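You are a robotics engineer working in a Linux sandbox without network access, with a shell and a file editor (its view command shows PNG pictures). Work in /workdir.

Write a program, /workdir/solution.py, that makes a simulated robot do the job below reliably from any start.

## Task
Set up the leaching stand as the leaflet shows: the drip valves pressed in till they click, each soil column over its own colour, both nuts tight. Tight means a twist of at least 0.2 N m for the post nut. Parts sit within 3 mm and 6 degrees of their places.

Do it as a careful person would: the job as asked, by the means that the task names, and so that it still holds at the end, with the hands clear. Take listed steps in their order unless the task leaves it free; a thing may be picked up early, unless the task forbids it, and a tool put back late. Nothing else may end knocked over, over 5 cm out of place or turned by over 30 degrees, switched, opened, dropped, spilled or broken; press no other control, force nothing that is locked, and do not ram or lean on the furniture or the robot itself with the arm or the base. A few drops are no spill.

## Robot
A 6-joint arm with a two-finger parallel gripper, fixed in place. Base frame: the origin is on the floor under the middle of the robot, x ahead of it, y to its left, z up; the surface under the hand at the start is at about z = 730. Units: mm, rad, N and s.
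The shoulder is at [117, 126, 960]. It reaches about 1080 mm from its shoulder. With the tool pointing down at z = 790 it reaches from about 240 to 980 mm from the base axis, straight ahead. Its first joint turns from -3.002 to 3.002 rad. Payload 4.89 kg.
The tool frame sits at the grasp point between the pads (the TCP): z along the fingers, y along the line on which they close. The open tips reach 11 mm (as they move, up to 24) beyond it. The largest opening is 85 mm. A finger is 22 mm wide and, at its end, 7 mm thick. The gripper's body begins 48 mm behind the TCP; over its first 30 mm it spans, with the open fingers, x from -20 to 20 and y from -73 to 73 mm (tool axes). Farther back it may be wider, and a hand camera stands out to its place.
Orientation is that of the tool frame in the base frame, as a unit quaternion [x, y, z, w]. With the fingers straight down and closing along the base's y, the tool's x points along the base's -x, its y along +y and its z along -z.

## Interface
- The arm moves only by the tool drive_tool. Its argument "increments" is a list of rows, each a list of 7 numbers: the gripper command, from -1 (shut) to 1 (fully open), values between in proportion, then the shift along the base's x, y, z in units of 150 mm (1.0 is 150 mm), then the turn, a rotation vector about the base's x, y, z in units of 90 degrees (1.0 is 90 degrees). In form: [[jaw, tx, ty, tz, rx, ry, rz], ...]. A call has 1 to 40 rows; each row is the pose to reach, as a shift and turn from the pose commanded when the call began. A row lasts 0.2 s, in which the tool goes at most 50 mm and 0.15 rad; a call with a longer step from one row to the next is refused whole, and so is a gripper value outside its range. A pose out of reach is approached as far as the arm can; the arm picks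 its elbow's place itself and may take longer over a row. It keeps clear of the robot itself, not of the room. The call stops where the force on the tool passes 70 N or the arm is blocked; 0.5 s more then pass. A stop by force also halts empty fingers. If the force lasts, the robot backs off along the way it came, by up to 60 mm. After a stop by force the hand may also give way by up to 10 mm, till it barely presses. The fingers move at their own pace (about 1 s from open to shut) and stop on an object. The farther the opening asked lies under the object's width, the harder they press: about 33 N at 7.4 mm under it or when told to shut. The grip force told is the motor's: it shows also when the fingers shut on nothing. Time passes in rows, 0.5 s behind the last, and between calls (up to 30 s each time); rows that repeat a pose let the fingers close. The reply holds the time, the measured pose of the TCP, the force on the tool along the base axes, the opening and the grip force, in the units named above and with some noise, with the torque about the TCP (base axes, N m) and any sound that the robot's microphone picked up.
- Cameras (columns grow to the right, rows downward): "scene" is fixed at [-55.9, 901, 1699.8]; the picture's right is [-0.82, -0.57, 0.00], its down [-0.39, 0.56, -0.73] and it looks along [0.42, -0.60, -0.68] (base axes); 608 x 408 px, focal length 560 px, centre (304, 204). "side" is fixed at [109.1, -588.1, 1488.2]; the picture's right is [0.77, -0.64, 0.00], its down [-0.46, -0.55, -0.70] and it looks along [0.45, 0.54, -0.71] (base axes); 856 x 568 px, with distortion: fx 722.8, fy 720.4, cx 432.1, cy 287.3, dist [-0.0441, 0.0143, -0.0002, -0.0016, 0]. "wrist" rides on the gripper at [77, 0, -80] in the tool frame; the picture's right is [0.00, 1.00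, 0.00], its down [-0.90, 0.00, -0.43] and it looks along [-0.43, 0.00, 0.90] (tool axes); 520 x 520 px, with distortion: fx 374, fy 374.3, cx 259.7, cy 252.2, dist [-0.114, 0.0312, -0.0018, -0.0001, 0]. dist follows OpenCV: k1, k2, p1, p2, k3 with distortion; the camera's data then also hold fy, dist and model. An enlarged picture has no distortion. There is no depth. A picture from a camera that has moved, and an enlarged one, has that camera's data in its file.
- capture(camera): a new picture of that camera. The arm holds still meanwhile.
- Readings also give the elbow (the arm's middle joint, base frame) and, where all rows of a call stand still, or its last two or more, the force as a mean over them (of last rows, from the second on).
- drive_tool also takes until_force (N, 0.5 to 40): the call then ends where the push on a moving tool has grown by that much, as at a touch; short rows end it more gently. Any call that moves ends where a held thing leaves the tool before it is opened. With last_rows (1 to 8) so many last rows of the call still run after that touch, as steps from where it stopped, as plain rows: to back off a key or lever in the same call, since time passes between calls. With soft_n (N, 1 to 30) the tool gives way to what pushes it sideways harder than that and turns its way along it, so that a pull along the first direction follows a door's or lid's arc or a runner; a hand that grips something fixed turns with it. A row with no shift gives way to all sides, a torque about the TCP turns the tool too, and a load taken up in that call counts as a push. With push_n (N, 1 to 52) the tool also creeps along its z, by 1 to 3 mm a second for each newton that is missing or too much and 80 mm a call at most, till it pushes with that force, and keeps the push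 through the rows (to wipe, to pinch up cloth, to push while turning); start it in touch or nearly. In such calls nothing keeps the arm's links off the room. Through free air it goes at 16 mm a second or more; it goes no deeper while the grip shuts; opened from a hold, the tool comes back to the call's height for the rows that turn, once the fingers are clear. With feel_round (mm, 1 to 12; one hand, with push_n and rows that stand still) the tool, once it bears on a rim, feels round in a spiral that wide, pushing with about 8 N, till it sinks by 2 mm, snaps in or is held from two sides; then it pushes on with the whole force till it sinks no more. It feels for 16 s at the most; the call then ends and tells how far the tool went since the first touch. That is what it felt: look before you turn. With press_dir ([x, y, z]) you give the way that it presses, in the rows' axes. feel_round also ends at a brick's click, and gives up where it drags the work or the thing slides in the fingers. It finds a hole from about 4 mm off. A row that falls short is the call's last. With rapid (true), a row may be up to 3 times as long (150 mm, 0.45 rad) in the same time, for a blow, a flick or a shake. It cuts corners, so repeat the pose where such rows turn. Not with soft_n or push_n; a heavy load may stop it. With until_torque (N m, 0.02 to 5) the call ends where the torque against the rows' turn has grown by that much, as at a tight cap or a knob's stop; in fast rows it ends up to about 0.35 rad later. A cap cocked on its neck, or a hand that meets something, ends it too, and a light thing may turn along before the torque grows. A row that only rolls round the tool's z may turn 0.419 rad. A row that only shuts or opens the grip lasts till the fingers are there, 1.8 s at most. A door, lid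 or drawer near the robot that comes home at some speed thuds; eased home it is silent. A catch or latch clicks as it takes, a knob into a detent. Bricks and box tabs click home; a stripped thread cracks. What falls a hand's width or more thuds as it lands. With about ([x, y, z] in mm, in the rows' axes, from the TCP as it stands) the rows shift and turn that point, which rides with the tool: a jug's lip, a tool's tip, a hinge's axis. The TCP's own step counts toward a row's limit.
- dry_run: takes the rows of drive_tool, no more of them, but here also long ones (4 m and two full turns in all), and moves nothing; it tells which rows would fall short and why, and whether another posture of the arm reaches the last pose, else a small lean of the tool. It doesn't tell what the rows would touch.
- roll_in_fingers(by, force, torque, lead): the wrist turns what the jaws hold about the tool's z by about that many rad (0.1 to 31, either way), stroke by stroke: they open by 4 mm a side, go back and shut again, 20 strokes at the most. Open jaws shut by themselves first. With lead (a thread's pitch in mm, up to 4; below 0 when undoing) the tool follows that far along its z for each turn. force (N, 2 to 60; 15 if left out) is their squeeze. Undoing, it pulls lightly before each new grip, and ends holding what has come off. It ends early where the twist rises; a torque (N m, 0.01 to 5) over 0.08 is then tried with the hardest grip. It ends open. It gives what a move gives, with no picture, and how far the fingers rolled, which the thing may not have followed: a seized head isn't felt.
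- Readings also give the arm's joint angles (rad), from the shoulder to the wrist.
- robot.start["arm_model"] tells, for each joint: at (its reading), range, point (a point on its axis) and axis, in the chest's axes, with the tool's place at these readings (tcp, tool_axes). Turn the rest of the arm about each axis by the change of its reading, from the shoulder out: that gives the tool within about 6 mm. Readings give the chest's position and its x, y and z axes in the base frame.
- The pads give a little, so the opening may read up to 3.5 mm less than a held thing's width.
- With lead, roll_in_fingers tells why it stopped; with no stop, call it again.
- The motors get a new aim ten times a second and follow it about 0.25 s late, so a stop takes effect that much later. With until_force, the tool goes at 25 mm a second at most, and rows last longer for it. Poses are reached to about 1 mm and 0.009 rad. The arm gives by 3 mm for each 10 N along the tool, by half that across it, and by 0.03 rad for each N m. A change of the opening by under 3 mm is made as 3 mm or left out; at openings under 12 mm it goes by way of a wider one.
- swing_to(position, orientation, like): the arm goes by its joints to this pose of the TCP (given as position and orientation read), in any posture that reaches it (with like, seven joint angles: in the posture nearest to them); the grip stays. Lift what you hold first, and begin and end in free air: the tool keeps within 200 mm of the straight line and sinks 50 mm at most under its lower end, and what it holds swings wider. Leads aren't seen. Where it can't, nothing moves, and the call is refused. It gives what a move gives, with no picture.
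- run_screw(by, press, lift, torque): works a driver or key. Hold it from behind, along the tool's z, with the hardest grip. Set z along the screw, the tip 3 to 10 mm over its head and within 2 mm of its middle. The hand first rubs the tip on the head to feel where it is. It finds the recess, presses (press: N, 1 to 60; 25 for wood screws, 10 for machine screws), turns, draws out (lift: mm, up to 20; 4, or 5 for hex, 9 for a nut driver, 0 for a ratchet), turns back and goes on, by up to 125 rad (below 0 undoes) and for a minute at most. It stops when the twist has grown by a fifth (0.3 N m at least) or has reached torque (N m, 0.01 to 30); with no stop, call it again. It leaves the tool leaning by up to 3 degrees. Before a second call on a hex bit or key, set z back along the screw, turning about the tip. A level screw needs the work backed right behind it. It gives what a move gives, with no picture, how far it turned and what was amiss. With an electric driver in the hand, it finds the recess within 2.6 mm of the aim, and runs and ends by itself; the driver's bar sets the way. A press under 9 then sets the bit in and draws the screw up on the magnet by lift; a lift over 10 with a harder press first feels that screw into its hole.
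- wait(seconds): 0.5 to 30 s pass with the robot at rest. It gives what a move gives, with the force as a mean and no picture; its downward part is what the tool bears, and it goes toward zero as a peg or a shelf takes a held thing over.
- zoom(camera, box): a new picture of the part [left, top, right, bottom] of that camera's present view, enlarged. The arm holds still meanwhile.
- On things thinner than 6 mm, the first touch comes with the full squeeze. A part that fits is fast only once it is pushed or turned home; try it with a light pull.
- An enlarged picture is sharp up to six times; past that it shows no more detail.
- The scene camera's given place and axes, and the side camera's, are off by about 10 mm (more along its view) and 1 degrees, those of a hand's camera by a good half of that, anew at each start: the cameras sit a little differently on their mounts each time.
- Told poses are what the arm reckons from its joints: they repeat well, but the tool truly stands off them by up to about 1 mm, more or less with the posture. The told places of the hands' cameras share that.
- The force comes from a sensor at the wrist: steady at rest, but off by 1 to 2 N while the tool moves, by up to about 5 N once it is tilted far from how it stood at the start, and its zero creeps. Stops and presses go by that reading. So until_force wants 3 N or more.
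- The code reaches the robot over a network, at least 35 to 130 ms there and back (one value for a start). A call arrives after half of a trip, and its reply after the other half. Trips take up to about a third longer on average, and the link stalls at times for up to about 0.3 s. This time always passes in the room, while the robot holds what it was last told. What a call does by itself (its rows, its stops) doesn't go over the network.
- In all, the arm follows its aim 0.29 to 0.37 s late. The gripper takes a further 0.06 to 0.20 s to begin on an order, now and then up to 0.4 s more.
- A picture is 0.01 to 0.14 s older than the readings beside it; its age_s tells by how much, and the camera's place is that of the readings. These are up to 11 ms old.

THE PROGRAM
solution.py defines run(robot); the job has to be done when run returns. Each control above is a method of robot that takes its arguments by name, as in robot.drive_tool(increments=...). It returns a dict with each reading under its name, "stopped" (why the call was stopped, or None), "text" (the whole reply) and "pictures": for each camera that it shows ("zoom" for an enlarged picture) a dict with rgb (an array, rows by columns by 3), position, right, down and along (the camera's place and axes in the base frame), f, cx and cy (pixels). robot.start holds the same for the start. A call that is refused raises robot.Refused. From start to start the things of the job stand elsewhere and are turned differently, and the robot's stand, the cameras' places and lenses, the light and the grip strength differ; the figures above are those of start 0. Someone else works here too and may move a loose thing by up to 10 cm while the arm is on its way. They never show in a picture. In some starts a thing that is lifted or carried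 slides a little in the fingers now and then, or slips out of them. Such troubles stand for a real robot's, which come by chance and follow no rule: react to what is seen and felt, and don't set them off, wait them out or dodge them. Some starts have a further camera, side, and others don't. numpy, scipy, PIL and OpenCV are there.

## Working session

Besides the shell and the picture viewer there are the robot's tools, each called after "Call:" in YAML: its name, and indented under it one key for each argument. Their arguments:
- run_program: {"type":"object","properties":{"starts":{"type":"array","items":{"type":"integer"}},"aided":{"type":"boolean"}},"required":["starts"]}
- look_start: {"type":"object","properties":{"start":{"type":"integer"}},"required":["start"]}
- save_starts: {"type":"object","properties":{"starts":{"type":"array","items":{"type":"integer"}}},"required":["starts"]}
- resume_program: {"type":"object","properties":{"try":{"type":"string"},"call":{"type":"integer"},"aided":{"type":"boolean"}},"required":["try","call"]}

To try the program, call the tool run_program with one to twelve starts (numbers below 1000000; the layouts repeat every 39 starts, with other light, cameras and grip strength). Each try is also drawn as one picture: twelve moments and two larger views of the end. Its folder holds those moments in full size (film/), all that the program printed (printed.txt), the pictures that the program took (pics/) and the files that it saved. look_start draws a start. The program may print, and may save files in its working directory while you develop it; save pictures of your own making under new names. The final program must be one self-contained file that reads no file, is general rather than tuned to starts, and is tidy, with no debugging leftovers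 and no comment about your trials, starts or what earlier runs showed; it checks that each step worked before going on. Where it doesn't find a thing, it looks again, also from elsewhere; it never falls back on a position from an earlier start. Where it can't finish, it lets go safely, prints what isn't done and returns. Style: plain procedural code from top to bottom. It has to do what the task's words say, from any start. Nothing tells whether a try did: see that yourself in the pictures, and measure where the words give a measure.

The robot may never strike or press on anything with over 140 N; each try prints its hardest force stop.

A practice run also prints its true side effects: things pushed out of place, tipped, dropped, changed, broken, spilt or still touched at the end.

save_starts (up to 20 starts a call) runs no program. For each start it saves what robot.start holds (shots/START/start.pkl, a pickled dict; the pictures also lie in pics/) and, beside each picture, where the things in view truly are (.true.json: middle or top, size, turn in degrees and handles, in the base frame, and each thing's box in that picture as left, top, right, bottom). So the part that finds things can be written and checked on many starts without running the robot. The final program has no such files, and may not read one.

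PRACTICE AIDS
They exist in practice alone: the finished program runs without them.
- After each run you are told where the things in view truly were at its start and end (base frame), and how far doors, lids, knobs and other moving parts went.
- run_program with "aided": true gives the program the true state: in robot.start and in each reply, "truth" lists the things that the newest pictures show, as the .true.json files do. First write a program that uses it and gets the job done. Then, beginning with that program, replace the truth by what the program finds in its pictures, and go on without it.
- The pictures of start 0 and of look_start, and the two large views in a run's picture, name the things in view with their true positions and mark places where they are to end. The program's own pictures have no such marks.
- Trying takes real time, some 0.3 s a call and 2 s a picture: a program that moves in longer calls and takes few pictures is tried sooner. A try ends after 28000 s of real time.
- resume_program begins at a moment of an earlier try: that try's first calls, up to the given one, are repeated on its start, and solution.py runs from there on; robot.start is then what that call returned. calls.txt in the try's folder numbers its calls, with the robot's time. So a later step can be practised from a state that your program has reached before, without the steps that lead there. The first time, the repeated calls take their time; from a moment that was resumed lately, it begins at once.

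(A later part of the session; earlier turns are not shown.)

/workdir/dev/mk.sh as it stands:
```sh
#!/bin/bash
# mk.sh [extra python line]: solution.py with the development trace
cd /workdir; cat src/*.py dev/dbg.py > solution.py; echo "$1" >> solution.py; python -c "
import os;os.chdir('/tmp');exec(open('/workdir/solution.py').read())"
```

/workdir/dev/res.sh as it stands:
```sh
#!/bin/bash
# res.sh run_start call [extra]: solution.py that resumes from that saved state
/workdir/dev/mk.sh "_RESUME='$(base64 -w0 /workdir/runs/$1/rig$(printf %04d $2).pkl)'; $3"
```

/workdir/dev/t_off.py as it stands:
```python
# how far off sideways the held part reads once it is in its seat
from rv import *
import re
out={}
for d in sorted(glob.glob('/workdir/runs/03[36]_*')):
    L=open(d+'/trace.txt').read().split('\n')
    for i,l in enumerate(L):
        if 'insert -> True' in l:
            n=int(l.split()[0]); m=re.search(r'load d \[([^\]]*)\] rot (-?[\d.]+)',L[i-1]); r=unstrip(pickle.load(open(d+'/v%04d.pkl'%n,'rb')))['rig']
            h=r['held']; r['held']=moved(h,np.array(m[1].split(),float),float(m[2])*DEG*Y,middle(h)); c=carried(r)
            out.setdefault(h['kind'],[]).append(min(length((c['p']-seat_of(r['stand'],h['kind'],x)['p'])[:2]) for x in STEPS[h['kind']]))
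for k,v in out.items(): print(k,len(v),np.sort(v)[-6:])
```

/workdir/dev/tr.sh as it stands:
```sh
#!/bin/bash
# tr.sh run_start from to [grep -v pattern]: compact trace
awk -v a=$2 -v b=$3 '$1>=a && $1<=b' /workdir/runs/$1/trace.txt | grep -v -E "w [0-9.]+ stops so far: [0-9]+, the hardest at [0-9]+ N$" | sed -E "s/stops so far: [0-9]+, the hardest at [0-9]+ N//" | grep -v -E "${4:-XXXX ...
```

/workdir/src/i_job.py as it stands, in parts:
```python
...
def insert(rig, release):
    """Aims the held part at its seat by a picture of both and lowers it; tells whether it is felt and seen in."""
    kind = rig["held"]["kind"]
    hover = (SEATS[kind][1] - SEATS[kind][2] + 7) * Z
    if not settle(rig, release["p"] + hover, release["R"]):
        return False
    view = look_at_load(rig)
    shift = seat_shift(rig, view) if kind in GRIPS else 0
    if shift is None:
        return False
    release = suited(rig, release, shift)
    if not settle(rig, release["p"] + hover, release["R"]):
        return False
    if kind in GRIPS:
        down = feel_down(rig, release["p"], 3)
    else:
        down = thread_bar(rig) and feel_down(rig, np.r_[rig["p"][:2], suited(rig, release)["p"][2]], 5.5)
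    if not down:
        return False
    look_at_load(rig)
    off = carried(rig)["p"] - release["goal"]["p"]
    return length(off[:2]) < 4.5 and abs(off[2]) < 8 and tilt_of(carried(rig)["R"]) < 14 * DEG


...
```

```bash
cd /workdir/dev; cat >> t_off.py <<'E'
E
sed -i "s/^for k,v in out.items.*//; s/^            out.setdefault(h\['kind'\],\[\]).append(\(.*\))$/            o=\1\n            if o>3.5: print(d[-11:],n,h['kind'],o); print('\\\\n'.join(' '.join(x.split())[:150] for x in L[i-7:i+4] if 'stops so far' not in x or 'went' in x))/" t_off.py; python t_off.py
```

```text
033_start40 491 valve 3.6109570785003724
478 864 insert {c4.9 p[580.4 -21.2 838.6] tilt60 o34}
483 872 load d [-0.6 0. 0.4] rot -2.2 s0.69 T-
486 877 . [580.5 -21.6 849.4] F [-1.6 2.7 -0.2] w 19.5 stop
488 879 . [580.3 -21.5 849.5] F [-1.7 2.7 0.2] w 19.5 stop
488 879 lower short 13.8 [580.3 -21.3 835.7]
489 890 . [581.2 -18.9 837.8] F [-1.9 3. 6.4] w 19.1 the tool went since the first touch: [0.7, 3.0, -11.6] | stopped in row 3: it sank and bears agai
491 891 load d [-0.4 0. -0.4] rot -0.0 s0.69 T-
491 891 insert -> True
494 897 finish_seat valve -27.5
494 897 press_valve -27.5
498 907 . [581.7 -0.6 869.1] F [-0.1 0. -0.2] w 0.0 stop
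033_start48 1220 cup 4.844765804751801
1205 2637 insert {c0.5 p[745.7 -12.6 941.5] tilt31 o50}
1210 2644 load d [-0. 0. -0.] rot 0.0 s0.69 T[-0.7 1. 1.2]
1215 2652 . [745.5 -12.7 950.4] F [ 0.7 -0.5 0.5] w 35.5 stop
1217 2655 . [745.5 -12.7 950.4] F [ 0.5 -0.6 0. ] w 35.5 stop
1217 2655 lower short 11.8 [745.8 -13. 938.6]
1218 2662 . [746.3 -16.3 940.9] F [-0.2 0.1 6.6] w 35.5 the tool went since the first touch: [0.9, -3.6, -9.2] | stopped in row 3: it sank and bears a
1220 2663 load d [-0.1 0. 0.1] rot -1.2 s0.71 T[-0.8 0.7 1. ]
1220 2663 insert -> True
1223 2670 finish_seat cup 82.5
1231 2681 seat cup 82.5 [ 0.2 -0.7 -0.7] tilt 0.7 s0.66 T[-0.4 -0.8 0.8]
1231 2681 review cup
033_start53 842 nut 5.116059116518142
828 1694 load d [-0. 0. 0.] rot -0.0 s0.55
831 1699 . [813.4 91.2 910.2] F [-0.6 0.9 3.4] w 28.1 stop
833 1702 . [813.5 91.8 909.6] F [-0.3 3.4 4.1] w 28.1 stop
835 1705 . [813.5 92. 909.2] F [-0.4 1.8 3.3] w 28.1 stop
837 1707 . [813.4 92.9 908.4] F [-0.4 0.9 2.9] w 28.1 stop
839 1710 . [813.7 93.2 908. ] F [-1. 1.1 2.8] w 28.1 stop
842 1713 load d [0.6 0. 0.6] rot -0.0 s0.53
842 1713 insert -> True
845 1719 finish_seat nut 130.0
845 1719 tighten_nut 130.0 False
854 1804 . [821.6 97.8 906.2] F [-0.2 0.9 -0. ] w 41.0 fingers rolled: 19.199 | strokes: 7
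033_start53 946 column 4.847363007668787
937 2040 load d [0.2 0. 0.9] rot -0.7 s0.64 T[ 1. 0.1 -0.8]
937 2040 insert {c0.2 p[667.2 116.9 911.1] tilt0 o38}
940 2045 load d [0.3 0. 0.1] rot 0.2 s0.66 T[ 0.7 0.7 -1.2]
943 2056 . [666.7 116.6 911.9] F [0.3 0.3 0.5] w 23.8 stop
945 2058 . [666.7 116.7 911.9] F [0.1 0.4 0.6] w 23.8 stop
945 2058 lower short 3.8 [667.1 116.9 908.1]
946 2058 load d [ 2. 0. -0.1] rot 2.9 s0.58 T[ 2.7 1.5 -0.2]
946 2058 insert -> True
949 2064 finish_seat column -27.5
957 2076 seat column -27.5 [-0.2 1.7 -0.1] tilt 1.1 s0.60 T[ 0.5 -1.3 -0.4]
957 2076 fit_one column
033_start85 1041 column 4.729176851804109
1016 2196 pick <column [411.3 -96.2 778.6] ax[ 0 0 100] m0.64 s0.64 T[-0.3 0.2 0.4]> {c0.3 p[410.8 -99. 817.3] tilt14 o42}
1025 2215 pick -> True
1029 2220 load d [-0.3 0. -0.1] rot -0.3 s0.68 T[-0.7 -0.5 0.8]
1029 2220 insert {c0.2 p[450.1 187.8 912.1] tilt15 o38}
1034 2228 load d [0.2 0. 0.3] rot -0.2 s0.70 T[-0.2 -0.2 1.2]
1040 2241 . [450.3 187.6 911.3] F [ 0.9 -0.4 -0.1] w 23.5 stop
1041 2241 load d [2.1 0. 0.3] rot 3.2 s0.61 T[ 1.6 -0.6 1.2]
1041 2241 insert -> True
1044 2246 finish_seat column 82.5
1051 2256 seat column 82.5 [-0.5 1.3 -0.5] tilt 0.8 s0.63 T[ 0.1 -0.1 0.1]
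1051 2256 review column
036_start61 1011 column 3.8311582674600837
1000 2263 load d [-0.1 0. -0.1] rot -0.0 s0.61 T[-0.6 0.9 0.1]
1000 2263 insert {c0.5 p[732.1 32.4 912.8] tilt30 o38}
1002 2267 load d [0.6 0. 0.1] rot 0.9 s0.63 T[-1.8 -0.2 -0.4]
1008 2281 . [733.1 32.5 913.4] F [0. 0.8 0.8] w 23.2 stop
1010 2283 . [733. 32.4 913.4] F [-0.3 0.4 0.3] w 23.2 stop
1010 2283 lower short 3.6 [732.6 32.4 909.8]
1011 2283 load d [1.2 0. 0. ] rot 2.0 s0.61 T[-2.6 -0.3 -0.9]
1011 2283 insert -> True
1014 2289 finish_seat column -82.5
1021 2300 seat column -82.5 [ 0. -1.1 0.1] tilt 0.2 s0.55 T[-0.4 1.6 0.4]
1021 2300 fit_one column
036_start68 1084 nut 6.506490923948258
1079 2145 . [602.9 9.5 915.3] F [-0.8 0.7 0.1] w 28.1 stop
1079 2145 lower short 10.5 [603.2 9.9 904.8]
1080 2160 . [598.4 6.4 909.3] F [-1.9 0.3 7.5] w 26.0 the tool went since the first touch: [-4.5, -3.0, -6.0] | stopped in row 3: it sank and bears ag
1081 2161 . [598.3 6.4 909.3] F [-0.8 0.4 0.7] w 26.0 stop
1083 2164 . [598.3 6.4 909.3] F [-1. 0.3 0.2] w 26.0 stop
1083 2164 lower short 4.5 [598.4 6.4 904.8]
1084 2164 load d [0.8 0. 1.1] rot -0.0 s0.26
1084 2164 insert -> True
1085 2166 . [598.3 6.4 909.3] F [-0.8 0.3 0.2] w 29.6 heard: thud, thud, thud
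1087 2169 finish_seat nut 130.0
1087 2169 tighten_nut 130.0 False
036_start74 299 vial 3.5737679456121954
294 499 . [828.1 -10.7 800.6] F [-1.5 -0.9 6.6] w 28.7 stop
294 499 lower short 15.1 [828.1 -10.8 785.5]
295 510 . [829.5 -5.4 788.6] F [-2. 0.5 13.3] w 28.4 the tool went since the first touch: [1.4, 5.3, -11.9] | stopped in row 3: it sank and bears agai
296 511 . [829.5 -5.3 788.6] F [-2.1 -0.8 7.1] w 28.4 stop
298 514 . [829.5 -5.3 788.6] F [-2.1 -1. 6.7] w 28.4 stop
298 514 lower short 3.1 [829.5 -5.4 785.5]
299 514 load d [ 1. 0. -0.2] rot 2.8 s0.64 T[-0.7 -2. -1. ]
299 514 insert -> True
302 521 finish_seat vial -82.5
311 533 seat vial -82.5 [0.3 1.9 0.1] tilt 1.8 s0.54 T[ 0.2 -0.2 -0.7]
311 533 review vial
036_start99 1096 column 3.647498775637254
1082 2269 load d [0.1 0. 0.4] rot -0.5 s0.73 T[-0.3 0.4 0.9]
1082 2269 insert {c0.2 p[824.7 20.7 912.7] tilt15 o38}
1087 2276 load d [0. 0. 0.] rot -0.0 s0.73 T[-0.4 0.2 0.4]
1093 2290 . [825.1 22. 912.4] F [1.8 0.2 0.1] w 23.5 stop
1095 2292 . [825. 22. 912.4] F [1.6 0. 0.3] w 23.5 stop
1095 2292 lower short 2.7 [825.1 21.2 909.7]
1096 2292 load d [2.2 0. 0.3] rot 2.8 s0.66 T[-1.5 0.6 0.6]
1096 2292 insert -> True
1099 2298 finish_seat column -82.5
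1107 2309 seat column -82.5 [-0.9 -1.1 -0.3] tilt 1.4 s0.64 T[ 1. 0.6 -0.2]
1107 2309 fit_one column
```

```bash
cd /workdir; sed -i 's/length(off\[:2\]) < 4.5 and abs/length(off[:2]) < 6 and abs/' src/i_job.py; dev/res.sh 036_start34 152 "_STOP='valve bar'"
```

```text
(no output)
```

Call:
resume_program:
  try: "036_start34"
  call: 152
  aided: true

```text
start 34: the program ran to its end; ended at 817 s after 337 calls; force stops 0; side effects: none; picture: runs/037_start34/film.png
truly, at the start (base frame, mm): leaching stand middle [678.0, 148.0, 807.0], turned 143.0 degrees; collecting vial middle [586.0, 399.0, 765.0], turned 78.0 degrees; collecting vial middle [650.0, 340.0, 765.0], turned -133.0 degrees; collecting vial middle [655.0, 402.0, 765.0], turned 125.0 degrees; collecting vial middle [789.0, 378.0, 765.0], turned 180.0 degrees; valve bar middle [689.0, 473.0, 751.0], turned 7.0 degrees; guide bar middle [681.0, 543.0, 750.0], turned 7.0 degrees; red soil column middle [826.0, -276.0, 772.0], turned 11.0 degrees; reservoir cup middle [542.0, -22.0, 750.0], turned -64.0 degrees; yellow soil column middle [647.0, -141.0, 779.0], turned -142.0 degrees; reservoir cup middle [691.0, -45.0, 758.0], turned -15.0 degrees; green soil column middle [597.0, -264.0, 779.0], turned 114.0 degrees; reservoir cup middle [721.0, -142.0, 758.0], turned 70.0 degrees; blue soil column middle [688.0, -328.0, 742.0], turned 180.0 degrees; reservoir cup middle [603.0, 2.0, 747.0], turned 175.0 degrees; drip valve middle [766.0, -31.0, 748.0], turned -167.0 degrees
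truly, at the end (base frame, mm): leaching stand middle [678.0, 148.0, 807.0], turned 143.0 degrees; collecting vial middle [700.0, 132.0, 766.0], turned 163.0 degrees; collecting vial middle [612.0, 197.0, 766.0], turned -151.0 degrees; collecting vial middle [656.0, 164.0, 766.0], turned 109.0 degrees; collecting vial middle [744.0, 99.0, 766.0], turned -57.0 degrees; valve bar middle [689.0, 473.0, 751.0], turned 7.0 degrees; guide bar middle [681.0, 543.0, 750.0], turned 7.0 degrees; red soil column middle [826.0, -276.0, 772.0], turned 11.0 degrees; reservoir cup middle [542.0, -22.0, 750.0], turned -64.0 degrees; yellow soil column middle [647.0, -141.0, 779.0], turned -142.0 degrees; reservoir cup middle [691.0, -45.0, 758.0], turned -15.0 degrees; green soil column middle [597.0, -264.0, 779.0], turned 114.0 degrees; reservoir cup middle [721.0, -142.0, 758.0], turned 70.0 degrees; blue soil column middle [688.0, -328.0, 742.0], turned 180.0 degrees; reservoir cup middle [603.0, 2.0, 747.0], turned 175.0 degrees; drip valve middle [766.0, -31.0, 748.0], turned -167.0 degrees
Stopped: dev stop. Not fitted: valve bar, valve, valve, valve, valve, guide bar, nut, nut, column, column, column, column, cup, cup, cup, cup.
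calls 336 sim 816.7 real 659 cpu 76 None
```

```bash
cd /workdir; dev/tr.sh 037_start34 60 400 "load d|relocate_stand|fit stand" | cut -c1-170 | head -80
```

```text
63 insert {c0.2 p[697.9 132.3 791.4] tilt0 o44}
64 . [698.5 132.2 853.3] F [0 .8 1.] w 28.3 stop
64 SETTLE FAILED [697.9 132.3 811.4] [698.5 132.2 853.3]
64 insert -> False
65 put_down 
74 . [774.9 280.8 781.8] F [.2 .5 .1] w 28.3 stop
76 . [774.9 280.7 781.8] F [.2 .8 .3] w 28.3 stop
76 lower short 7.4 [774.8 280.9 774.4]
87 seat vial -82.5 EMPTY
93 seat vial -27.5 [-.9 3.7 6.1] tilt 28.4 s0.53 T[2.2 -1.1 -.3]
93 finish_seat vial -27.5
100 seat vial -27.5 [-1.2 3.3 5.8] tilt 28.2 s0.50 T[2. -.7 0]
118 seat vial -27.5 [1.2 3.5 6.] tilt 29.8 s0.57 T[1.2 -.7 .1]
124 seat vial 27.5 EMPTY
124 fit_one vial False
130 confirm <vial [653.6 402.2 766.1] ax[0 0 100] m0.56 s0.56 T[1.4 -.2 -1.1]>
130 pick vial {c0.2 p[654.6 402.2 791.4] tilt0 o48}
140 pick -> True
144 insert {c0.2 p[656.1 164.8 791.3] tilt0 o44}
154 . [656.9 164.2 803.] F [.3 .3 .3] w 30.0 stop
156 . [656.3 164.3 802.2] F [.1 .6 .4] w 30.0 stop
158 . [656.1 164.5 791.5] F [.2 .5 -.3] w 30.0 stop
160 . [656.1 164.5 791.5] F [.3 .3 -.2] w 30.0 stop
160 lower short 2.7 [656.7 164. 788.8]
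161 insert -> True
164 finish_seat vial 27.5
172 seat vial 27.5 [.9 -.9 -.5] tilt .8 s0.46 T[.3 -.6 0]
172 fit_one vial False
178 confirm <vial [648.8 340.7 766.3] ax[0 0 100] m0.49 s0.49 T[1.2 -.7 -1.3]>
178 pick vial {c0.2 p[649.8 340.7 791.6] tilt0 o48}
188 pick -> True
192 insert {c0.2 p[612. 197.6 791.8] tilt0 o44}
196 . [611.9 197.2 791.5] F [.4 .4 -.2] w 29.6 stop
198 . [611.9 197.2 791.5] F [.1 .6 0] w 29.6 stop
198 lower short 2.7 [612.1 197.6 788.8]
199 insert -> True
202 finish_seat vial 82.5
209 seat vial 82.5 [.3 -.2 -1.2] tilt .2 s0.57 T[1.2 -.8 .6]
209 fit_one vial False
215 confirm <vial [776. 281.5 758.6] ax[0 0 100] m0.50 s0.50 T[1. -1.5 -.6]>
215 pick vial {c0.2 p[777. 281.5 783.8] tilt0 o48}
222 fit vial d [.1 .9 0] rot [0 0 0] s0.04
225 search_near [776. 281.5 731.1]
238 confirm LOST <vial [776. 281.5 758.6] ax[0 0 100] m0.50 s0.50>
238 new <vial [711.2 289.7 755.7] ax[0 0 100] m0.45 s0.45 T[1.8 -.7 2.3]>
238 missing {} cpu 2
238 pick -> False
238 fit_one vial False
244 confirm <vial [712.7 290.1 757.8] ax[0 0 100] m0.59 s0.59 T[.3 -1.1 .2]>
244 pick vial {c0.2 p[712.7 290.1 783.] tilt0 o48}
251 pick -> True
255 insert {c0.2 p[742.9 99.7 792.1] tilt0 o44}
265 . [743.2 99.5 802.8] F [.5 .5 .2] w 28.3 stop
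267 . [743.1 99.3 791.3] F [.5 .5 .4] w 28.3 stop
268 insert -> True
271 finish_seat vial -82.5
279 seat vial -82.5 [.8 .4 -.2] tilt .8 s0.52 T[.6 -.9 -.3]
279 fit_one vial False
285 confirm <vial [697.1 123.6 770.2] ax[-15 -45 88] m0.55 s0.57 T[-.1 -1.6 -1.2]>
285 pick vial {c1.0 p[692.3 120 791.7] tilt16 o48}
294 pick -> True
298 insert {c0.2 p[692.5 135.6 788.] tilt14 o44}
308 . [692.9 135.6 787.9] F [.3 .9 .4] w 29.6 stop
310 . [693. 135.6 787.9] F [.5 0 .9] w 29.6 stop
310 lower short 2.9 [692.6 135.5 785.]
311 insert -> True
314 finish_seat vial -27.5
322 seat vial -27.5 [.4 .2 -.6] tilt .7 s0.49 T[1.1 -.7 .1]
322 review vial
```

```bash
cd /workdir; dev/mk.sh
```

```text
(no output)
```

Call:
run_program:
  starts: [29,68,107,34,65,66,67,69,70,72]
  aided: true

```text
start 29: the program ran to its end; ended at 3327 s after 1515 calls; force stops 0; side effects: none; picture: runs/038_start29/film.png
truly, at the start (base frame, mm): leaching stand middle [735.0, 51.0, 807.0], turned -161.0 degrees; collecting vial middle [711.0, 341.0, 765.0], turned 153.0 degrees; collecting vial middle [792.0, 335.0, 765.0], turned -171.0 degrees; collecting vial middle [855.0, 283.0, 765.0], turned -106.0 degrees; collecting vial middle [852.0, 329.0, 765.0], turned -96.0 degrees; valve bar middle [901.0, 398.0, 745.0], turned -15.0 degrees; guide bar middle [764.0, 496.0, 750.0], turned -6.0 degrees; red soil column middle [951.0, -188.0, 742.0], turned 90.0 degrees; reservoir cup middle [770.0, -119.0, 758.0], turned -102.0 degrees; yellow soil column middle [864.0, -311.0, 779.0], turned 70.0 degrees; reservoir cup middle [780.0, -171.0, 758.0], turned -90.0 degrees; green soil column middle [659.0, -291.0, 779.0], turned -115.0 degrees; reservoir cup middle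 [780.0, -229.0, 758.0], turned -90.0 degrees; blue soil column middle [890.0, -124.0, 779.0], turned 53.0 degrees; reservoir cup middle [780.0, -287.0, 758.0], turned -90.0 degrees; drip valve middle [896.0, -244.0, 748.0], turned -22.0 degrees
truly, at the end (base frame, mm): leaching stand middle [742.0, 38.0, 807.0], turned -165.0 degrees; collecting vial middle [715.0, 30.0, 766.0], turned -141.0 degrees; collecting vial middle [822.0, 58.0, 766.0], turned 43.0 degrees; collecting vial middle [769.0, 44.0, 766.0], turned 39.0 degrees; collecting vial middle [662.0, 16.0, 766.0], turned -63.0 degrees; valve bar middle [742.0, 38.0, 808.0], turned -165.0 degrees; guide bar middle [742.0, 38.0, 870.0], turned -166.0 degrees; red soil column middle [822.0, 59.0, 873.0], turned 170.0 degrees; reservoir cup middle [821.0, 59.0, 925.0], turned 172.0 degrees; yellow soil column middle [769.0, 45.0, 873.0], turned 4.0 degrees; reservoir cup middle [769.0, 45.0, 925.0], turned -175.0 degrees; green soil column middle [715.0, 31.0, 873.0], turned -50.0 degrees; reservoir cup middle [662.0, 18.0, 925.0], turned -35.0 degrees; blue soil column middle [663.0, 17.0, 873.0], turned -62.0 degrees; reservoir cup middle [715.0, 32.0, 925.0], turned 105.0 degrees; drip valve middle [822.0, 59.0, 819.0], turned 140.0 degrees
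The stand is set up.
calls 1515 sim 3327.2 real 4825 cpu 527 None

start 68: the program ran to its end; ended at 2731 s after 1288 calls; force stops 0; side effects: none; picture: runs/038_start68/film.png
truly, at the start (base frame, mm): leaching stand middle [735.0, 51.0, 807.0], turned -161.0 degrees; collecting vial middle [711.0, 342.0, 765.0], turned 153.0 degrees; collecting vial middle [792.0, 335.0, 765.0], turned -171.0 degrees; collecting vial middle [855.0, 284.0, 765.0], turned -106.0 degrees; collecting vial middle [852.0, 329.0, 765.0], turned -96.0 degrees; valve bar middle [901.0, 398.0, 745.0], turned -15.0 degrees; guide bar middle [764.0, 496.0, 750.0], turned -6.0 degrees; red soil column middle [951.0, -188.0, 742.0], turned 90.0 degrees; reservoir cup middle [770.0, -119.0, 758.0], turned -102.0 degrees; yellow soil column middle [864.0, -311.0, 779.0], turned 70.0 degrees; reservoir cup middle [780.0, -171.0, 758.0], turned -90.0 degrees; green soil column middle [659.0, -291.0, 779.0], turned -115.0 degrees; reservoir cup middle [780.0, -229.0, 758.0], turned -90.0 degrees; blue soil column middle [890.0, -124.0, 779.0], turned 53.0 degrees; reservoir cup middle [780.0, -287.0, 758.0], turned -90.0 degrees; drip valve middle [896.0, -244.0, 748.0], turned -22.0 degrees
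truly, at the end (base frame, mm): leaching stand middle [735.0, 51.0, 807.0], turned -161.0 degrees; collecting vial middle [760.0, 60.0, 766.0], turned 132.0 degrees; collecting vial middle [813.0, 77.0, 766.0], turned 48.0 degrees; collecting vial middle [657.0, 24.0, 766.0], turned -119.0 degrees; collecting vial middle [709.0, 42.0, 766.0], turned -67.0 degrees; valve bar middle [735.0, 51.0, 808.0], turned -161.0 degrees; guide bar middle [735.0, 51.0, 869.0], turned 19.0 degrees; red soil column middle [813.0, 77.0, 873.0], turned 174.0 degrees; reservoir cup middle [709.0, 42.0, 925.0], turned 147.0 degrees; yellow soil column middle [761.0, 59.0, 873.0], turned -56.0 degrees; reservoir cup middle [657.0, 24.0, 925.0], turned 119.0 degrees; green soil column middle [708.0, 42.0, 873.0], turned -95.0 degrees; reservoir cup middle [813.0, 77.0, 925.0], turned 159.0 degrees; blue soil column middle [657.0, 24.0, 873.0], turned -109.0 degrees; reservoir cup middle [761.0, 59.0, 925.0], turned 119.0 degrees; drip valve middle [708.0, 42.0, 819.0], turned -57.0 degrees
The stand is set up.
calls 1288 sim 2730.8 real 4041 cpu 419 None

start 107: the program ran to its end; ended at 2833 s after 1323 calls; force stops 0; side effects: none; picture: runs/038_start107/film.png
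truly, at the start (base frame, mm): leaching stand middle [735.0, 51.0, 807.0], turned -161.0 degrees; collecting vial middle [711.0, 341.0, 765.0], turned 153.0 degrees; collecting vial middle [792.0, 335.0, 765.0], turned -171.0 degrees; collecting vial middle [855.0, 283.0, 765.0], turned -106.0 degrees; collecting vial middle [852.0, 329.0, 765.0], turned -96.0 degrees; valve bar middle [901.0, 398.0, 745.0], turned -15.0 degrees; guide bar middle [764.0, 496.0, 750.0], turned -6.0 degrees; red soil column middle [951.0, -188.0, 742.0], turned 90.0 degrees; reservoir cup middle [770.0, -119.0, 758.0], turned -102.0 degrees; yellow soil column middle [864.0, -311.0, 779.0], turned 70.0 degrees; reservoir cup middle [780.0, -171.0, 758.0], turned -90.0 degrees; green soil column middle [659.0, -291.0, 779.0], turned -115.0 degrees; reservoir cup middle [780.0, -229.0, 758.0], turned -90.0 degrees; blue soil column middle [890.0, -124.0, 779.0], turned 53.0 degrees; reservoir cup middle [780.0, -287.0, 758.0], turned -90.0 degrees; drip valve middle [896.0, -244.0, 748.0], turned -22.0 degrees
truly, at the end (base frame, mm): leaching stand middle [735.0, 50.0, 807.0], turned -161.0 degrees; collecting vial middle [761.0, 59.0, 766.0], turned -179.0 degrees; collecting vial middle [813.0, 76.0, 766.0], turned 49.0 degrees; collecting vial middle [709.0, 42.0, 766.0], turned -19.0 degrees; collecting vial middle [657.0, 25.0, 766.0], turned -58.0 degrees; valve bar middle [735.0, 50.0, 808.0], turned 18.0 degrees; guide bar middle [735.0, 50.0, 869.0], turned -161.0 degrees; red soil column middle [813.0, 76.0, 873.0], turned 173.0 degrees; reservoir cup middle [657.0, 24.0, 925.0], turned -125.0 degrees; yellow soil column middle [761.0, 59.0, 873.0], turned 134.0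 degrees; reservoir cup middle [708.0, 42.0, 925.0], turned -72.0 degrees; green soil column middle [709.0, 42.0, 873.0], turned 54.0 degrees; reservoir cup middle [814.0, 76.0, 925.0], turned -152.0 degrees; blue soil column middle [657.0, 25.0, 873.0], turned 42.0 degrees; reservoir cup middle [761.0, 59.0, 925.0], turned 68.0 degrees; drip valve middle [813.0, 76.0, 819.0], turned 150.0 degrees
The stand is set up.
calls 1323 sim 2832.7 real 4100 cpu 415 None

start 34: the program ran to its end; ended at 2676 s after 1280 calls; force stops 0; side effects: none; picture: runs/038_start34/film.png
truly, at the start (base frame, mm): leaching stand middle [678.0, 148.0, 807.0], turned 143.0 degrees; collecting vial middle [586.0, 399.0, 765.0], turned 78.0 degrees; collecting vial middle [650.0, 340.0, 765.0], turned -133.0 degrees; collecting vial middle [655.0, 402.0, 765.0], turned 125.0 degrees; collecting vial middle [789.0, 378.0, 765.0], turned 180.0 degrees; valve bar middle [689.0, 473.0, 751.0], turned 7.0 degrees; guide bar middle [681.0, 543.0, 750.0], turned 7.0 degrees; red soil column middle [826.0, -276.0, 772.0], turned 11.0 degrees; reservoir cup middle [542.0, -22.0, 750.0], turned -64.0 degrees; yellow soil column middle [647.0, -141.0, 779.0], turned -142.0 degrees; reservoir cup middle [691.0, -45.0, 758.0], turned -15.0 degrees; green soil column middle [597.0, -264.0, 779.0], turned 114.0 degrees; reservoir cup middle [721.0, -142.0, 758.0], turned 70.0 degrees; blue soil column middle [688.0, -328.0, 742.0], turned 180.0 degrees; reservoir cup middle [603.0, 2.0, 747.0], turned 175.0 degrees; drip valve middle [766.0, -31.0, 748.0], turned -167.0 degrees
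truly, at the end (base frame, mm): leaching stand middle [678.0, 148.0, 807.0], turned 143.0 degrees; collecting vial middle [656.0, 164.0, 766.0], turned -7.0 degrees; collecting vial middle [743.0, 99.0, 766.0], turned -9.0 degrees; collecting vial middle [612.0, 197.0, 766.0], turned 68.0 degrees; collecting vial middle [699.0, 131.0, 766.0], turned 53.0 degrees; valve bar middle [678.0, 148.0, 808.0], turned -37.0 degrees; guide bar middle [678.0, 148.0, 869.0], turned -37.0 degrees; red soil column middle [743.0, 99.0, 873.0], turned 165.0 degrees; reservoir cup middle [699.0, 132.0, 925.0], turned -91.0 degrees; yellow soil column middle [699.0, 131.0, 873.0], turned 12.0 degrees; reservoir cup middle [655.0, 165.0, 925.0], turned -42.0 degrees; green soil column middle [655.0, 165.0, 873.0], turned 86.0 degrees; reservoir cup middle [743.0, 98.0, 925.0], turned 44.0 degrees; blue soil column middle [612.0, 198.0, 873.0], turned 169.0 degrees; reservoir cup middle [612.0, 198.0, 925.0], turned -11.0 degrees; drip valve middle [744.0, 99.0, 819.0], turned 99.0 degrees
The stand is set up.
calls 1280 sim 2676.2 real 3868 cpu 297 None

start 65: the program ran to its end; ended at 2740 s after 1286 calls; force stops 1, the hardest at 70 N; side effects: none; picture: runs/038_start65/film.png
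truly, at the start (base frame, mm): leaching stand middle [642.0, 141.0, 807.0], turned 10.0 degrees; collecting vial middle [527.0, 331.0, 765.0], turned -95.0 degrees; collecting vial middle [699.0, 359.0, 765.0], turned 40.0 degrees; collecting vial middle [754.0, 398.0, 765.0], turned -156.0 degrees; collecting vial middle [809.0, 282.0, 745.0], turned -1.0 degrees; valve bar middle [659.0, 458.0, 751.0], turned -1.0 degrees; guide bar middle [660.0, 528.0, 750.0], turned -1.0 degrees; red soil column middle [729.0, -165.0, 779.0], turned -133.0 degrees; reservoir cup middle [680.0, -112.0, 758.0], turned -90.0 degrees; yellow soil column middle [808.0, -41.0, 742.0], turned -59.0 degrees; reservoir cup middle [680.0, -171.0, 758.0], turned -90.0 degrees; green soil column middle [726.0, -297.0, 779.0], turned -87.0 degrees; reservoir cup middle [680.0, -229.0, 758.0], turned -90.0 degrees; blue soil column middle [615.0, -330.0, 772.0], turned -155.0 degrees; reservoir cup middle [521.0, -146.0, 758.0], turned -13.0 degrees; drip valve middle [524.0, -259.0, 748.0], turned 52.0 degrees
truly, at the end (base frame, mm): leaching stand middle [642.0, 141.0, 807.0], turned 10.0 degrees; collecting vial middle [615.0, 135.0, 766.0], turned 114.0 degrees; collecting vial middle [724.0, 154.0, 766.0], turned -110.0 degrees; collecting vial middle [669.0, 145.0, 766.0], turned 54.0 degrees; collecting vial middle [561.0, 126.0, 766.0], turned -80.0 degrees; valve bar middle [642.0, 141.0, 808.0], turned 9.0 degrees; guide bar middle [642.0, 140.0, 870.0], turned -170.0 degrees; red soil column middle [561.0, 127.0, 873.0], turned 16.0 degrees; reservoir cup middle [724.0, 154.0, 925.0], turned 119.0 degrees; yellow soil column middle [615.0, 136.0, 873.0], turned -56.0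 degrees; reservoir cup middle [561.0, 127.0, 925.0], turned 160.0 degrees; green soil column middle [669.0, 145.0, 873.0], turned -117.0 degrees; reservoir cup middle [615.0, 136.0, 925.0], turned -60.0 degrees; blue soil column middle [723.0, 154.0, 873.0], turned 174.0 degrees; reservoir cup middle [669.0, 145.0, 925.0], turned -163.0 degrees; drip valve middle [560.0, 127.0, 819.0], turned 4.0 degrees
The stand is set up.
calls 1286 sim 2739.5 real 4050 cpu 378 None

start 66: the program ran to its end; ended at 2804 s after 1262 calls; force stops 0; side effects: none; picture: runs/038_start66/film.png
truly, at the start (base frame, mm): leaching stand middle [559.0, 32.0, 807.0], turned -33.0 degrees; collecting vial middle [531.0, 186.0, 745.0], turned -14.0 degrees; collecting vial middle [489.0, 250.0, 765.0], turned -11.0 degrees; collecting vial middle [692.0, 265.0, 765.0], turned 105.0 degrees; collecting vial middle [627.0, 252.0, 765.0], turned 175.0 degrees; valve bar middle [557.0, 363.0, 751.0], turned -7.0 degrees; guide bar middle [566.0, 433.0, 750.0], turned -7.0 degrees; red soil column middle [607.0, -167.0, 779.0], turned 174.0 degrees; reservoir cup middle [356.0, -370.0, 748.0], turned 90.0 degrees; yellow soil column middle [659.0, -124.0, 772.0], turned 100.0 degrees; reservoir cup middle [530.0, -155.0, 758.0], turned 27.0 degrees; green soil column middle [708.0, -264.0, 772.0], turned 15.0 degrees; reservoir cup middle [586.0, -320.0, 758.0], turned -111.0 degrees; blue soil column middle [757.0, -345.0, 742.0], turned 91.0 degrees; reservoir cup middle [580.0, -413.0, 748.0], turned 175.0 degrees; drip valve middle [534.0, -207.0, 748.0], turned 64.0 degrees
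truly, at the end (base frame, mm): leaching stand middle [558.0, 32.0, 807.0], turned -33.0 degrees; collecting vial middle [628.0, -13.0, 766.0], turned -23.0 degrees; collecting vial middle [489.0, 77.0, 766.0], turned -63.0 degrees; collecting vial middle [582.0, 17.0, 766.0], turned 62.0 degrees; collecting vial middle [535.0, 47.0, 766.0], turned 123.0 degrees; valve bar middle [558.0, 32.0, 808.0], turned 147.0 degrees; guide bar middle [558.0, 32.0, 869.0], turned -33.0 degrees; red soil column middle [489.0, 77.0, 873.0], turned 51.0 degrees; reservoir cup middle [535.0, 48.0, 925.0], turned -177.0 degrees; yellow soil column middle [534.0, 47.0, 873.0], turned -62.0 degrees; reservoir cup middle [581.0, 18.0, 925.0], turned -126.0 degrees; green soil column middle [581.0, 18.0, 873.0], turned 62.0 degrees; reservoir cup middle [489.0, 77.0, 925.0], turned 107.0 degrees; blue soil column middle [628.0, -13.0, 873.0], turned -158.0 degrees; reservoir cup middle [628.0, -13.0, 925.0], turned -3.0 degrees; drip valve middle [489.0, 77.0, 819.0], turned -115.0 degrees
The stand is set up.
calls 1262 sim 2803.6 real 4154 cpu 371 None

start 67: the program ran to its end; ended at 2821 s after 1298 calls; force stops 0; side effects: none; picture: runs/038_start67/film.png
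truly, at the start (base frame, mm): leaching stand middle [712.0, -59.0, 807.0], turned 16.0 degrees; collecting vial middle [594.0, 185.0, 745.0], turned 171.0 degrees; collecting vial middle [593.0, 273.0, 765.0], turned -164.0 degrees; collecting vial middle [719.0, 209.0, 765.0], turned 58.0 degrees; collecting vial middle [802.0, 273.0, 765.0], turned 98.0 degrees; valve bar middle [681.0, 360.0, 751.0], turned -6.0 degrees; guide bar middle [710.0, 418.0, 750.0], turned -9.0 degrees; red soil column middle [543.0, -424.0, 772.0], turned 110.0 degrees; reservoir cup middle [613.0, -345.0, 758.0], turned -56.0 degrees; yellow soil column middle [803.0, -188.0, 779.0], turned -87.0 degrees; reservoir cup middle [698.0, -219.0, 758.0], turned 15.0 degrees; green soil column middle [787.0, -412.0, 779.0], turned 61.0 degrees; reservoir cup middle [726.0, -302.0, 758.0], turned 13.0 degrees; blue soil column middle [679.0, -402.0, 779.0], turned 103.0 degrees; reservoir cup middle [600.0, -464.0, 747.0], turned 0.0 degrees; drip valve middle [860.0, -166.0, 740.0], turned -4.0 degrees
truly, at the end (base frame, mm): leaching stand middle [712.0, -59.0, 807.0], turned 16.0 degrees; collecting vial middle [792.0, -36.0, 766.0], turned 6.0 degrees; collecting vial middle [686.0, -66.0, 766.0], turned -119.0 degrees; collecting vial middle [634.0, -81.0, 766.0], turned 94.0 degrees; collecting vial middle [739.0, -51.0, 766.0], turned 145.0 degrees; valve bar middle [712.0, -59.0, 808.0], turned 16.0 degrees; guide bar middle [712.0, -59.0, 869.0], turned -164.0 degrees; red soil column middle [633.0, -82.0, 873.0], turned -65.0 degrees; reservoir cup middle [686.0, -66.0, 925.0], turned 130.0 degrees; yellow soil column middle [685.0, -66.0, 873.0], turned 99.0 degrees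; reservoir cup middle [633.0, -81.0, 925.0], turned -159.0 degrees; green soil column middle [738.0, -51.0, 873.0], turned 66.0 degrees; reservoir cup middle [739.0, -51.0, 925.0], turned -162.0 degrees; blue soil column middle [791.0, -36.0, 873.0], turned 110.0 degrees; reservoir cup middle [791.0, -36.0, 925.0], turned 30.0 degrees; drip valve middle [633.0, -82.0, 819.0], turned -68.0 degrees
The stand is set up.
calls 1298 sim 2820.6 real 4109 cpu 393 None

start 69: the program ran to its end; ended at 2712 s after 1291 calls; force stops 0; side effects: none; picture: runs/038_start69/film.png
truly, at the start (base frame, mm): leaching stand middle [590.0, 95.0, 807.0], turned -93.0 degrees; collecting vial middle [441.0, 383.0, 765.0], turned 134.0 degrees; collecting vial middle [522.0, 360.0, 765.0], turned 111.0 degrees; collecting vial middle [600.0, 385.0, 765.0], turned -163.0 degrees; collecting vial middle [600.0, 279.0, 745.0], turned 175.0 degrees; valve bar middle [574.0, 456.0, 751.0], turned -1.0 degrees; guide bar middle [575.0, 526.0, 750.0], turned -1.0 degrees; red soil column middle [758.0, -142.0, 772.0], turned -144.0 degrees; reservoir cup middle [659.0, -111.0, 758.0], turned -118.0 degrees; yellow soil column middle [670.0, -223.0, 779.0], turned 103.0 degrees; reservoir cup middle [550.0, -200.0, 758.0], turned -9.0 degrees; green soil column middle [586.0, -138.0, 779.0], turned 143.0 degrees; reservoir cup middle [461.0, -313.0, 758.0], turned -70.0 degrees; blue soil column middle [655.0, -178.0, 779.0], turned -73.0 degrees; reservoir cup middle [528.0, -337.0, 749.0], turned 114.0 degrees; drip valve middle [463.0, -119.0, 748.0], turned -75.0 degrees
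truly, at the end (base frame, mm): leaching stand middle [591.0, 95.0, 807.0], turned -93.0 degrees; collecting vial middle [595.0, 177.0, 766.0], turned -119.0 degrees; collecting vial middle [589.0, 68.0, 766.0], turned -155.0 degrees; collecting vial middle [592.0, 122.0, 766.0], turned 137.0 degrees; collecting vial middle [587.0, 12.0, 766.0], turned 62.0 degrees; valve bar middle [591.0, 95.0, 808.0], turned -93.0 degrees; guide bar middle [591.0, 95.0, 869.0], turned 87.0 degrees; red soil column middle [595.0, 177.0, 873.0], turned -16.0 degrees; reservoir cup middle [590.0, 68.0, 925.0], turned 9.0 degrees; yellow soil column middle [593.0, 122.0, 873.0], turned -130.0 degrees; reservoir cup middle [596.0, 177.0, 925.0], turned 28.0 degrees; green soil column middle [590.0, 67.0, 873.0], turned 89.0 degrees; reservoir cup middle [593.0, 123.0, 925.0], turned -124.0 degrees; blue soil column middle [587.0, 12.0, 873.0], turned 74.0 degrees; reservoir cup middle [587.0, 12.0, 925.0], turned -39.0 degrees; drip valve middle [595.0, 177.0, 819.0], turned -28.0 degrees
The stand is set up.
calls 1291 sim 2712.2 real 3924 cpu 273 None

start 70: the program ran to its end; ended at 2390 s after 1181 calls; force stops 0; side effects: none; picture: runs/038_start70/film.png
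truly, at the start (base frame, mm): leaching stand middle [686.0, 3.0, 807.0], turned -157.0 degrees; collecting vial middle [621.0, 315.0, 765.0], turned 62.0 degrees; collecting vial middle [543.0, 252.0, 765.0], turned -175.0 degrees; collecting vial middle [726.0, 294.0, 765.0], turned -92.0 degrees; collecting vial middle [739.0, 207.0, 744.0], turned -179.0 degrees; valve bar middle [695.0, 382.0, 751.0], turned -2.0 degrees; guide bar middle [698.0, 452.0, 750.0], turned -2.0 degrees; red soil column middle [860.0, -163.0, 772.0], turned -75.0 degrees; reservoir cup middle [517.0, -170.0, 748.0], turned -94.0 degrees; yellow soil column middle [772.0, -262.0, 779.0], turned -90.0 degrees; reservoir cup middle [570.0, -297.0, 758.0], turned 139.0 degrees; green soil column middle [810.0, -332.0, 779.0], turned -90.0 degrees; reservoir cup middle [730.0, -279.0, 758.0], turned -90.0 degrees; blue soil column middle [799.0, -122.0, 772.0], turned 56.0 degrees; reservoir cup middle [753.0, -364.0, 758.0], turned -102.0 degrees; drip valve middle [598.0, -361.0, 748.0], turned 47.0 degrees
truly, at the end (base frame, mm): leaching stand middle [686.0, 3.0, 807.0], turned -158.0 degrees; collecting vial middle [712.0, 13.0, 766.0], turned 145.0 degrees; collecting vial middle [661.0, -8.0, 766.0], turned -103.0 degrees; collecting vial middle [610.0, -28.0, 766.0], turned -50.0 degrees; collecting vial middle [762.0, 34.0, 766.0], turned 138.0 degrees; valve bar middle [686.0, 3.0, 808.0], turned -158.0 degrees; guide bar middle [687.0, 3.0, 870.0], turned 22.0 degrees; red soil column middle [762.0, 34.0, 873.0], turned 127.0 degrees; reservoir cup middle [712.0, 13.0, 925.0], turned 70.0 degrees; yellow soil column middle [712.0, 13.0, 873.0], turned 52.0 degrees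; reservoir cup middle [611.0, -29.0, 925.0], turned 151.0 degrees; green soil column middle [661.0, -8.0, 873.0], turned 42.0 degrees; reservoir cup middle [661.0, -9.0, 925.0], turned -137.0 degrees; blue soil column middle [611.0, -29.0, 873.0], turned -112.0 degrees; reservoir cup middle [762.0, 34.0, 925.0], turned -141.0 degrees; drip valve middle [661.0, -8.0, 819.0], turned -32.0 degrees
The stand is set up.
calls 1181 sim 2389.7 real 3449 cpu 221 None

start 72: the program ran to its end; ended at 2464 s after 1200 calls; force stops 0; side effects: none; picture: runs/038_start72/film.png
truly, at the start (base frame, mm): leaching stand middle [623.0, 0.0, 807.0], turned -50.0 degrees; collecting vial middle [685.0, 213.0, 765.0], turned 90.0 degrees; collecting vial middle [610.0, 280.0, 765.0], turned -107.0 degrees; collecting vial middle [677.0, 266.0, 765.0], turned 161.0 degrees; collecting vial middle [780.0, 271.0, 765.0], turned -26.0 degrees; valve bar middle [626.0, 343.0, 751.0], turned 4.0 degrees; guide bar middle [621.0, 412.0, 750.0], turned 4.0 degrees; red soil column middle [792.0, -345.0, 779.0], turned 70.0 degrees; reservoir cup middle [508.0, -198.0, 758.0], turned -141.0 degrees; yellow soil column middle [717.0, -187.0, 779.0], turned 142.0 degrees; reservoir cup middle [699.0, -308.0, 758.0], turned 50.0 degrees; green soil column middle [794.0, -397.0, 779.0], turned 158.0 degrees; reservoir cup middle [843.0, -280.0, 747.0], turned -90.0 degrees; blue soil column middle [591.0, -401.0, 779.0], turned -99.0 degrees; reservoir cup middle [574.0, -207.0, 758.0], turned -164.0 degrees; drip valve middle [536.0, -412.0, 748.0], turned -45.0 degrees
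truly, at the end (base frame, mm): leaching stand middle [623.0, 0.0, 807.0], turned -50.0 degrees; collecting vial middle [640.0, -22.0, 766.0], turned -170.0 degrees; collecting vial middle [676.0, -63.0, 766.0], turned 2.0 degrees; collecting vial middle [570.0, 63.0, 766.0], turned 130.0 degrees; collecting vial middle [605.0, 20.0, 766.0], turned 36.0 degrees; valve bar middle [622.0, 0.0, 808.0], turned -50.0 degrees; guide bar middle [623.0, 0.0, 869.0], turned -50.0 degrees; red soil column middle [569.0, 63.0, 873.0], turned 81.0 degrees; reservoir cup middle [569.0, 63.0, 925.0], turned 20.0 degrees; yellow soil column middle [605.0, 22.0, 873.0], turned 142.0 degrees; reservoir cup middle [640.0, -21.0, 925.0], turned -153.0 degrees; green soil column middle [640.0, -21.0, 873.0], turned -37.0 degrees; reservoir cup middle [675.0, -63.0, 925.0], turned 145.0 degrees; blue soil column middle [675.0, -63.0, 873.0], turned -120.0 degrees; reservoir cup middle [605.0, 21.0, 925.0], turned 176.0 degrees; drip valve middle [675.0, -63.0, 819.0], turned -173.0 degrees
The stand is set up.
calls 1200 sim 2463.6 real 3662 cpu 255 None
```

```bash
cd /workdir; dev/tr.sh 038_start29 116 2000 | grep -E "thud|FAILED|-> False|LOST|push|survey|EMPTY|70 N|fit stand" | cut -c1-150; for s in 68 107 34 65 66 67 69 70 72; do echo == $s; dev/tr.sh 038_start$s 116 2000 | grep -E "FAILED|insert -> False|survey|EMPTY|70 N" | cut -c1-110; done
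```

```text
277 fit stand d [.2 .1 0] rot [0 0 0] s0.69
383 insert -> False
398 fit stand d [3.7 -4.8 0] rot [0 0 -.3] s0.13
416 fit stand d [.2 -.3 0] rot [0 0 0] s0.36
461 fit stand d [0 0 0] rot [0 0 .1] s0.56
525 shift_aside -> False
851 fit stand d [0 0 0] rot [0 0 0] s0.55
911 fit stand d [-.1 0 0] rot [0 0 0] s0.48
977 . [611.9 -70.5 904.1] F [-.6 1.3 -.6] w .0 heard: thud | stopped in row 13: the held thing left the tool; the commanded pose is now the measured o
977 TRAVEL FAILED [611.9 -70.5 904.1] [619.8 19.4 904.8] 45.15710274858046
1090 fit stand d [.2 .1 0] rot [0 0 -.1] s0.46
1201 confirm LOST <column [655.7 187.7 741.5] ax[48 88 2] m0.58 s0.58>
1201 pick -> False
1254 fit stand d [0 0 0] rot [0 0 0] s0.46
1338 fit stand d [0 .1 0] rot [0 0 0] s0.48
1512 fit stand d [0 .1 0] rot [0 0 0] s0.49
== 68
== 107
== 34
701 TRAVEL FAILED [681.2 535.1 865.] [676.7 148.7 885.9] .10542278498148773
== 65
700 . [723.3 155.1 864.2] F [-1.3 -1. 24.7] w .0 heard: snap | stopped in row 3: the force on the tool passed 
== 66
== 67
== 69
291 TRAVEL FAILED [567.9 280.9 956.8] [587.1 25.2 786.8] 45.012226429501894
== 70
== 72
```

```bash
cd /workdir; dev/tr.sh 038_start29 277 462 | cut -c1-150; for s in 68 107; do echo == $s; dev/tr.sh 038_start$s 270 400 | awk '/fit_one valve bar/,/review/' | grep -E "pick|insert|load|short" | cut -c1-110; done
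```

```text
277 fit stand d [.2 .1 0] rot [0 0 0] s0.69
277 relocate_stand -> [4]
277 fit_one valve bar False
283 confirm <valve bar [901.2 398.6 746.6] ax[6 -1 100] m0.87 s0.87 T[-.2 -.6 -1.6]>
283 pick valve bar {c2.7 p[882.8 403.4 764.4] tilt9 o54}
293 pick -> True
299 load d [.8 0 -.4] rot .6 s0.67 T[1. .8 -10.2]
299 insert {c0.2 p[716.3 44.8 824.1] tilt12 o50}
304 load d [2.8 0 2.] rot .0 s0.70 T[-1.9 -.7 -7.9]
305 thread_bar 
306 . [712.8 44.7 898.7] F [-.9 3.7 -.9] w 36.0 stop
308 . [713.3 44.9 898.6] F [-1.3 3.8 -.8] w 36.0 stop
308 lower short 13.7 [713.4 44.1 884.9]
309 load d [-1. 0 5.4] rot -.3 s0.90 T[-1.9 -.2 -.8]
312 load d [-.9 0 .6] rot .5 s0.90 T[-.9 0 .4]
315 load d [.3 0 -.9] rot 1.9 s0.90 T[-1.1 -.3 .2]
318 load d [-.3 0 -.5] rot 1.5 s0.90 T[-.6 -.8 -.2]
321 load d [.3 0 -.5] rot 2.1 s0.89 T[0 -.4 -.3]
324 load d [-.2 0 -.5] rot 1.3 s0.89 T[.3 -.6 .3]
327 load d [.5 0 -1.] rot 2.3 s0.89 T[-.8 -1. .1]
330 load d [.1 0 -.4] rot 1.2 s0.88 T[-.1 0 .1]
333 load d [.3 0 -.9] rot 2.0 s0.88 T[-.6 -.8 -.4]
336 load d [-.1 0 -.3] rot 1.7 s0.87 T[.2 .2 .4]
339 load d [.2 0 -.8] rot 2.3 s0.86 T[-.4 .1 .2]
342 load d [-.1 0 -.9] rot 1.7 s0.86 T[-.3 .1 -.3]
345 load d [.4 0 -.9] rot 2.4 s0.85 T[-.8 -.9 -.1]
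348 load d [-.1 0 -.3] rot 1.4 s0.84 T[-.3 -.8 -.3]
351 load d [.3 0 -1.1] rot 2.4 s0.83 T[-.7 -.6 -.5]
354 load d [0 0 -.4] rot .8 s0.83 T[-.8 -.3 -.7]
357 load d [-.5 0 -.5] rot 2.8 s0.82 T[-.2 .1 -.3]
360 load d [.1 0 -.1] rot .7 s0.81 T[0 -.3 .5]
363 load d [0 0 0] rot -.0 s0.81 T[-.1 -.5 -.4]
365 load d [-.5 0 -.3] rot .0 s0.81 T[-.1 -.8 .1]
367 load d [.3 0 .1] rot .0 s0.81 T[-.3 0 -.3]
367 thread_bar -> True
368 . [723.8 48.9 858.2] F [-3.1 4.8 -1.4] w 36.0 stop
370 . [724.1 48.5 852.7] F [-1.8 5.5 -2.1] w 36.0 stop
372 . [724.4 48.5 850.1] F [-2. 5.6 -1.4] w 36.0 stop
374 . [724.5 49. 844.6] F [-1.7 6. -1.7] w 36.0 stop
376 . [724.4 48.3 839.6] F [-1.6 6.6 .1] w 36.0 stop
378 . [724.2 48. 839.4] F [-2. 6.2 -1.9] w 36.0 stop
378 lower short 14.9 [725.1 47. 824.5]
379 . [720.2 58. 829.] F [-3.1 6.9 5.2] w 36.0 the tool went since the first touch: [-3.9, 9.9, -9.6] | stopped in row 3: it sank and bears again, or 
380 . [720.3 58.1 828.9] F [-.5 .7 .2] w 36.0 stop
382 . [720.5 58.1 828.8] F [-1.2 1.1 1.8] w 36.0 stop
382 lower short 4.3 [720.2 58. 824.5]
383 load d [-.1 0 -.6] rot .1 s0.81 T[0 -.5 -.2]
383 insert -> False
384 relocate_stand 
398 fit stand d [3.7 -4.8 0] rot [0 0 -.3] s0.13
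416 fit stand d [.2 -.3 0] rot [0 0 0] s0.36
416 relocate_stand -> [4]
419 load d [.5 0 3.1] rot -3.4 s0.82 T[-.3 -.3 -.1]
419 insert {c0.7 p[755.1 41.8 832.] tilt13 o50}
424 load d [-.3 0 -.2] rot .0 s0.81 T[.1 -.7 .1]
428 thread_bar 
430 load d [.1 0 .3] rot -.1 s0.81 T[-.7 -.9 -.1]
432 load d [0 0 .1] rot -.0 s0.81 T[-.8 -.8 0]
434 load d [.2 0 .2] rot .0 s0.82 T[-.7 -.6 .6]
434 thread_bar -> True
436 . [754.7 40.9 832.] F [.3 .4 -.1] w 36.0 stop
438 . [754.8 40.9 832.] F [0 .2 1.8] w 36.0 stop
438 lower short 5.1 [755. 41.1 826.9]
439 load d [-.3 0 -.4] rot .3 s0.81 T[-.9 -.6 -.1]
439 insert -> True
442 finish_seat valve bar .0
449 seat valve bar .0 [-.1 -.6 -.2] tilt .1 s0.82 T[-.7 -.7 .2]
449 review valve bar
449 relocate_stand 
461 fit stand d [0 0 0] rot [0 0 .1] s0.56
461 relocate_stand -> [4]
461 fit_one valve False
== 68
280 pick valve bar {c2.5 p[897.3 399.9 764.8] tilt9 o54}
289 pick -> True
295 load d [-.9 0 -.2] rot .0 s0.76 T[-.7 -1.1 -.2]
295 insert {c0.2 p[739.6 52.8 827.] tilt12 o50}
298 load d [.2 0 .1] rot -.0 s0.76 T[-.5 -.3 0]
302 load d [0 0 -.2] rot .0 s0.76 T[-.4 -.5 .2]
304 load d [-.1 0 0] rot .1 s0.76 T[-.2 -.6 .2]
306 load d [-.1 0 -.2] rot -.0 s0.76 T[-.5 -.6 .1]
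310 lower short 5.9 [739.8 53. 821.2]
311 load d [.4 0 0] rot .0 s0.76 T[-.4 -.9 -.5]
311 insert -> True
== 107
312 pick valve bar {c2.7 p[883.1 403. 764.6] tilt9 o54}
324 pick -> True
330 load d [-1. 0 -2.2] rot .0 s0.82 T[0 -.2 .1]
330 insert {c0.2 p[717. 44.4 825.7] tilt13 o50}
333 load d [.3 0 -.6] rot .2 s0.83 T[.4 -.2 0]
337 load d [.2 0 .2] rot -.1 s0.83 T[-.2 -.3 -.2]
339 load d [-.1 0 0] rot .2 s0.82 T[-.1 -.5 -.3]
341 load d [-.1 0 .1] rot -.0 s0.82 T[.3 -.1 -.3]
345 lower short 5.6 [716.5 44.1 820]
346 load d [-.1 0 .3] rot -.3 s0.82 T[.7 -.3 0]
346 insert -> True
```

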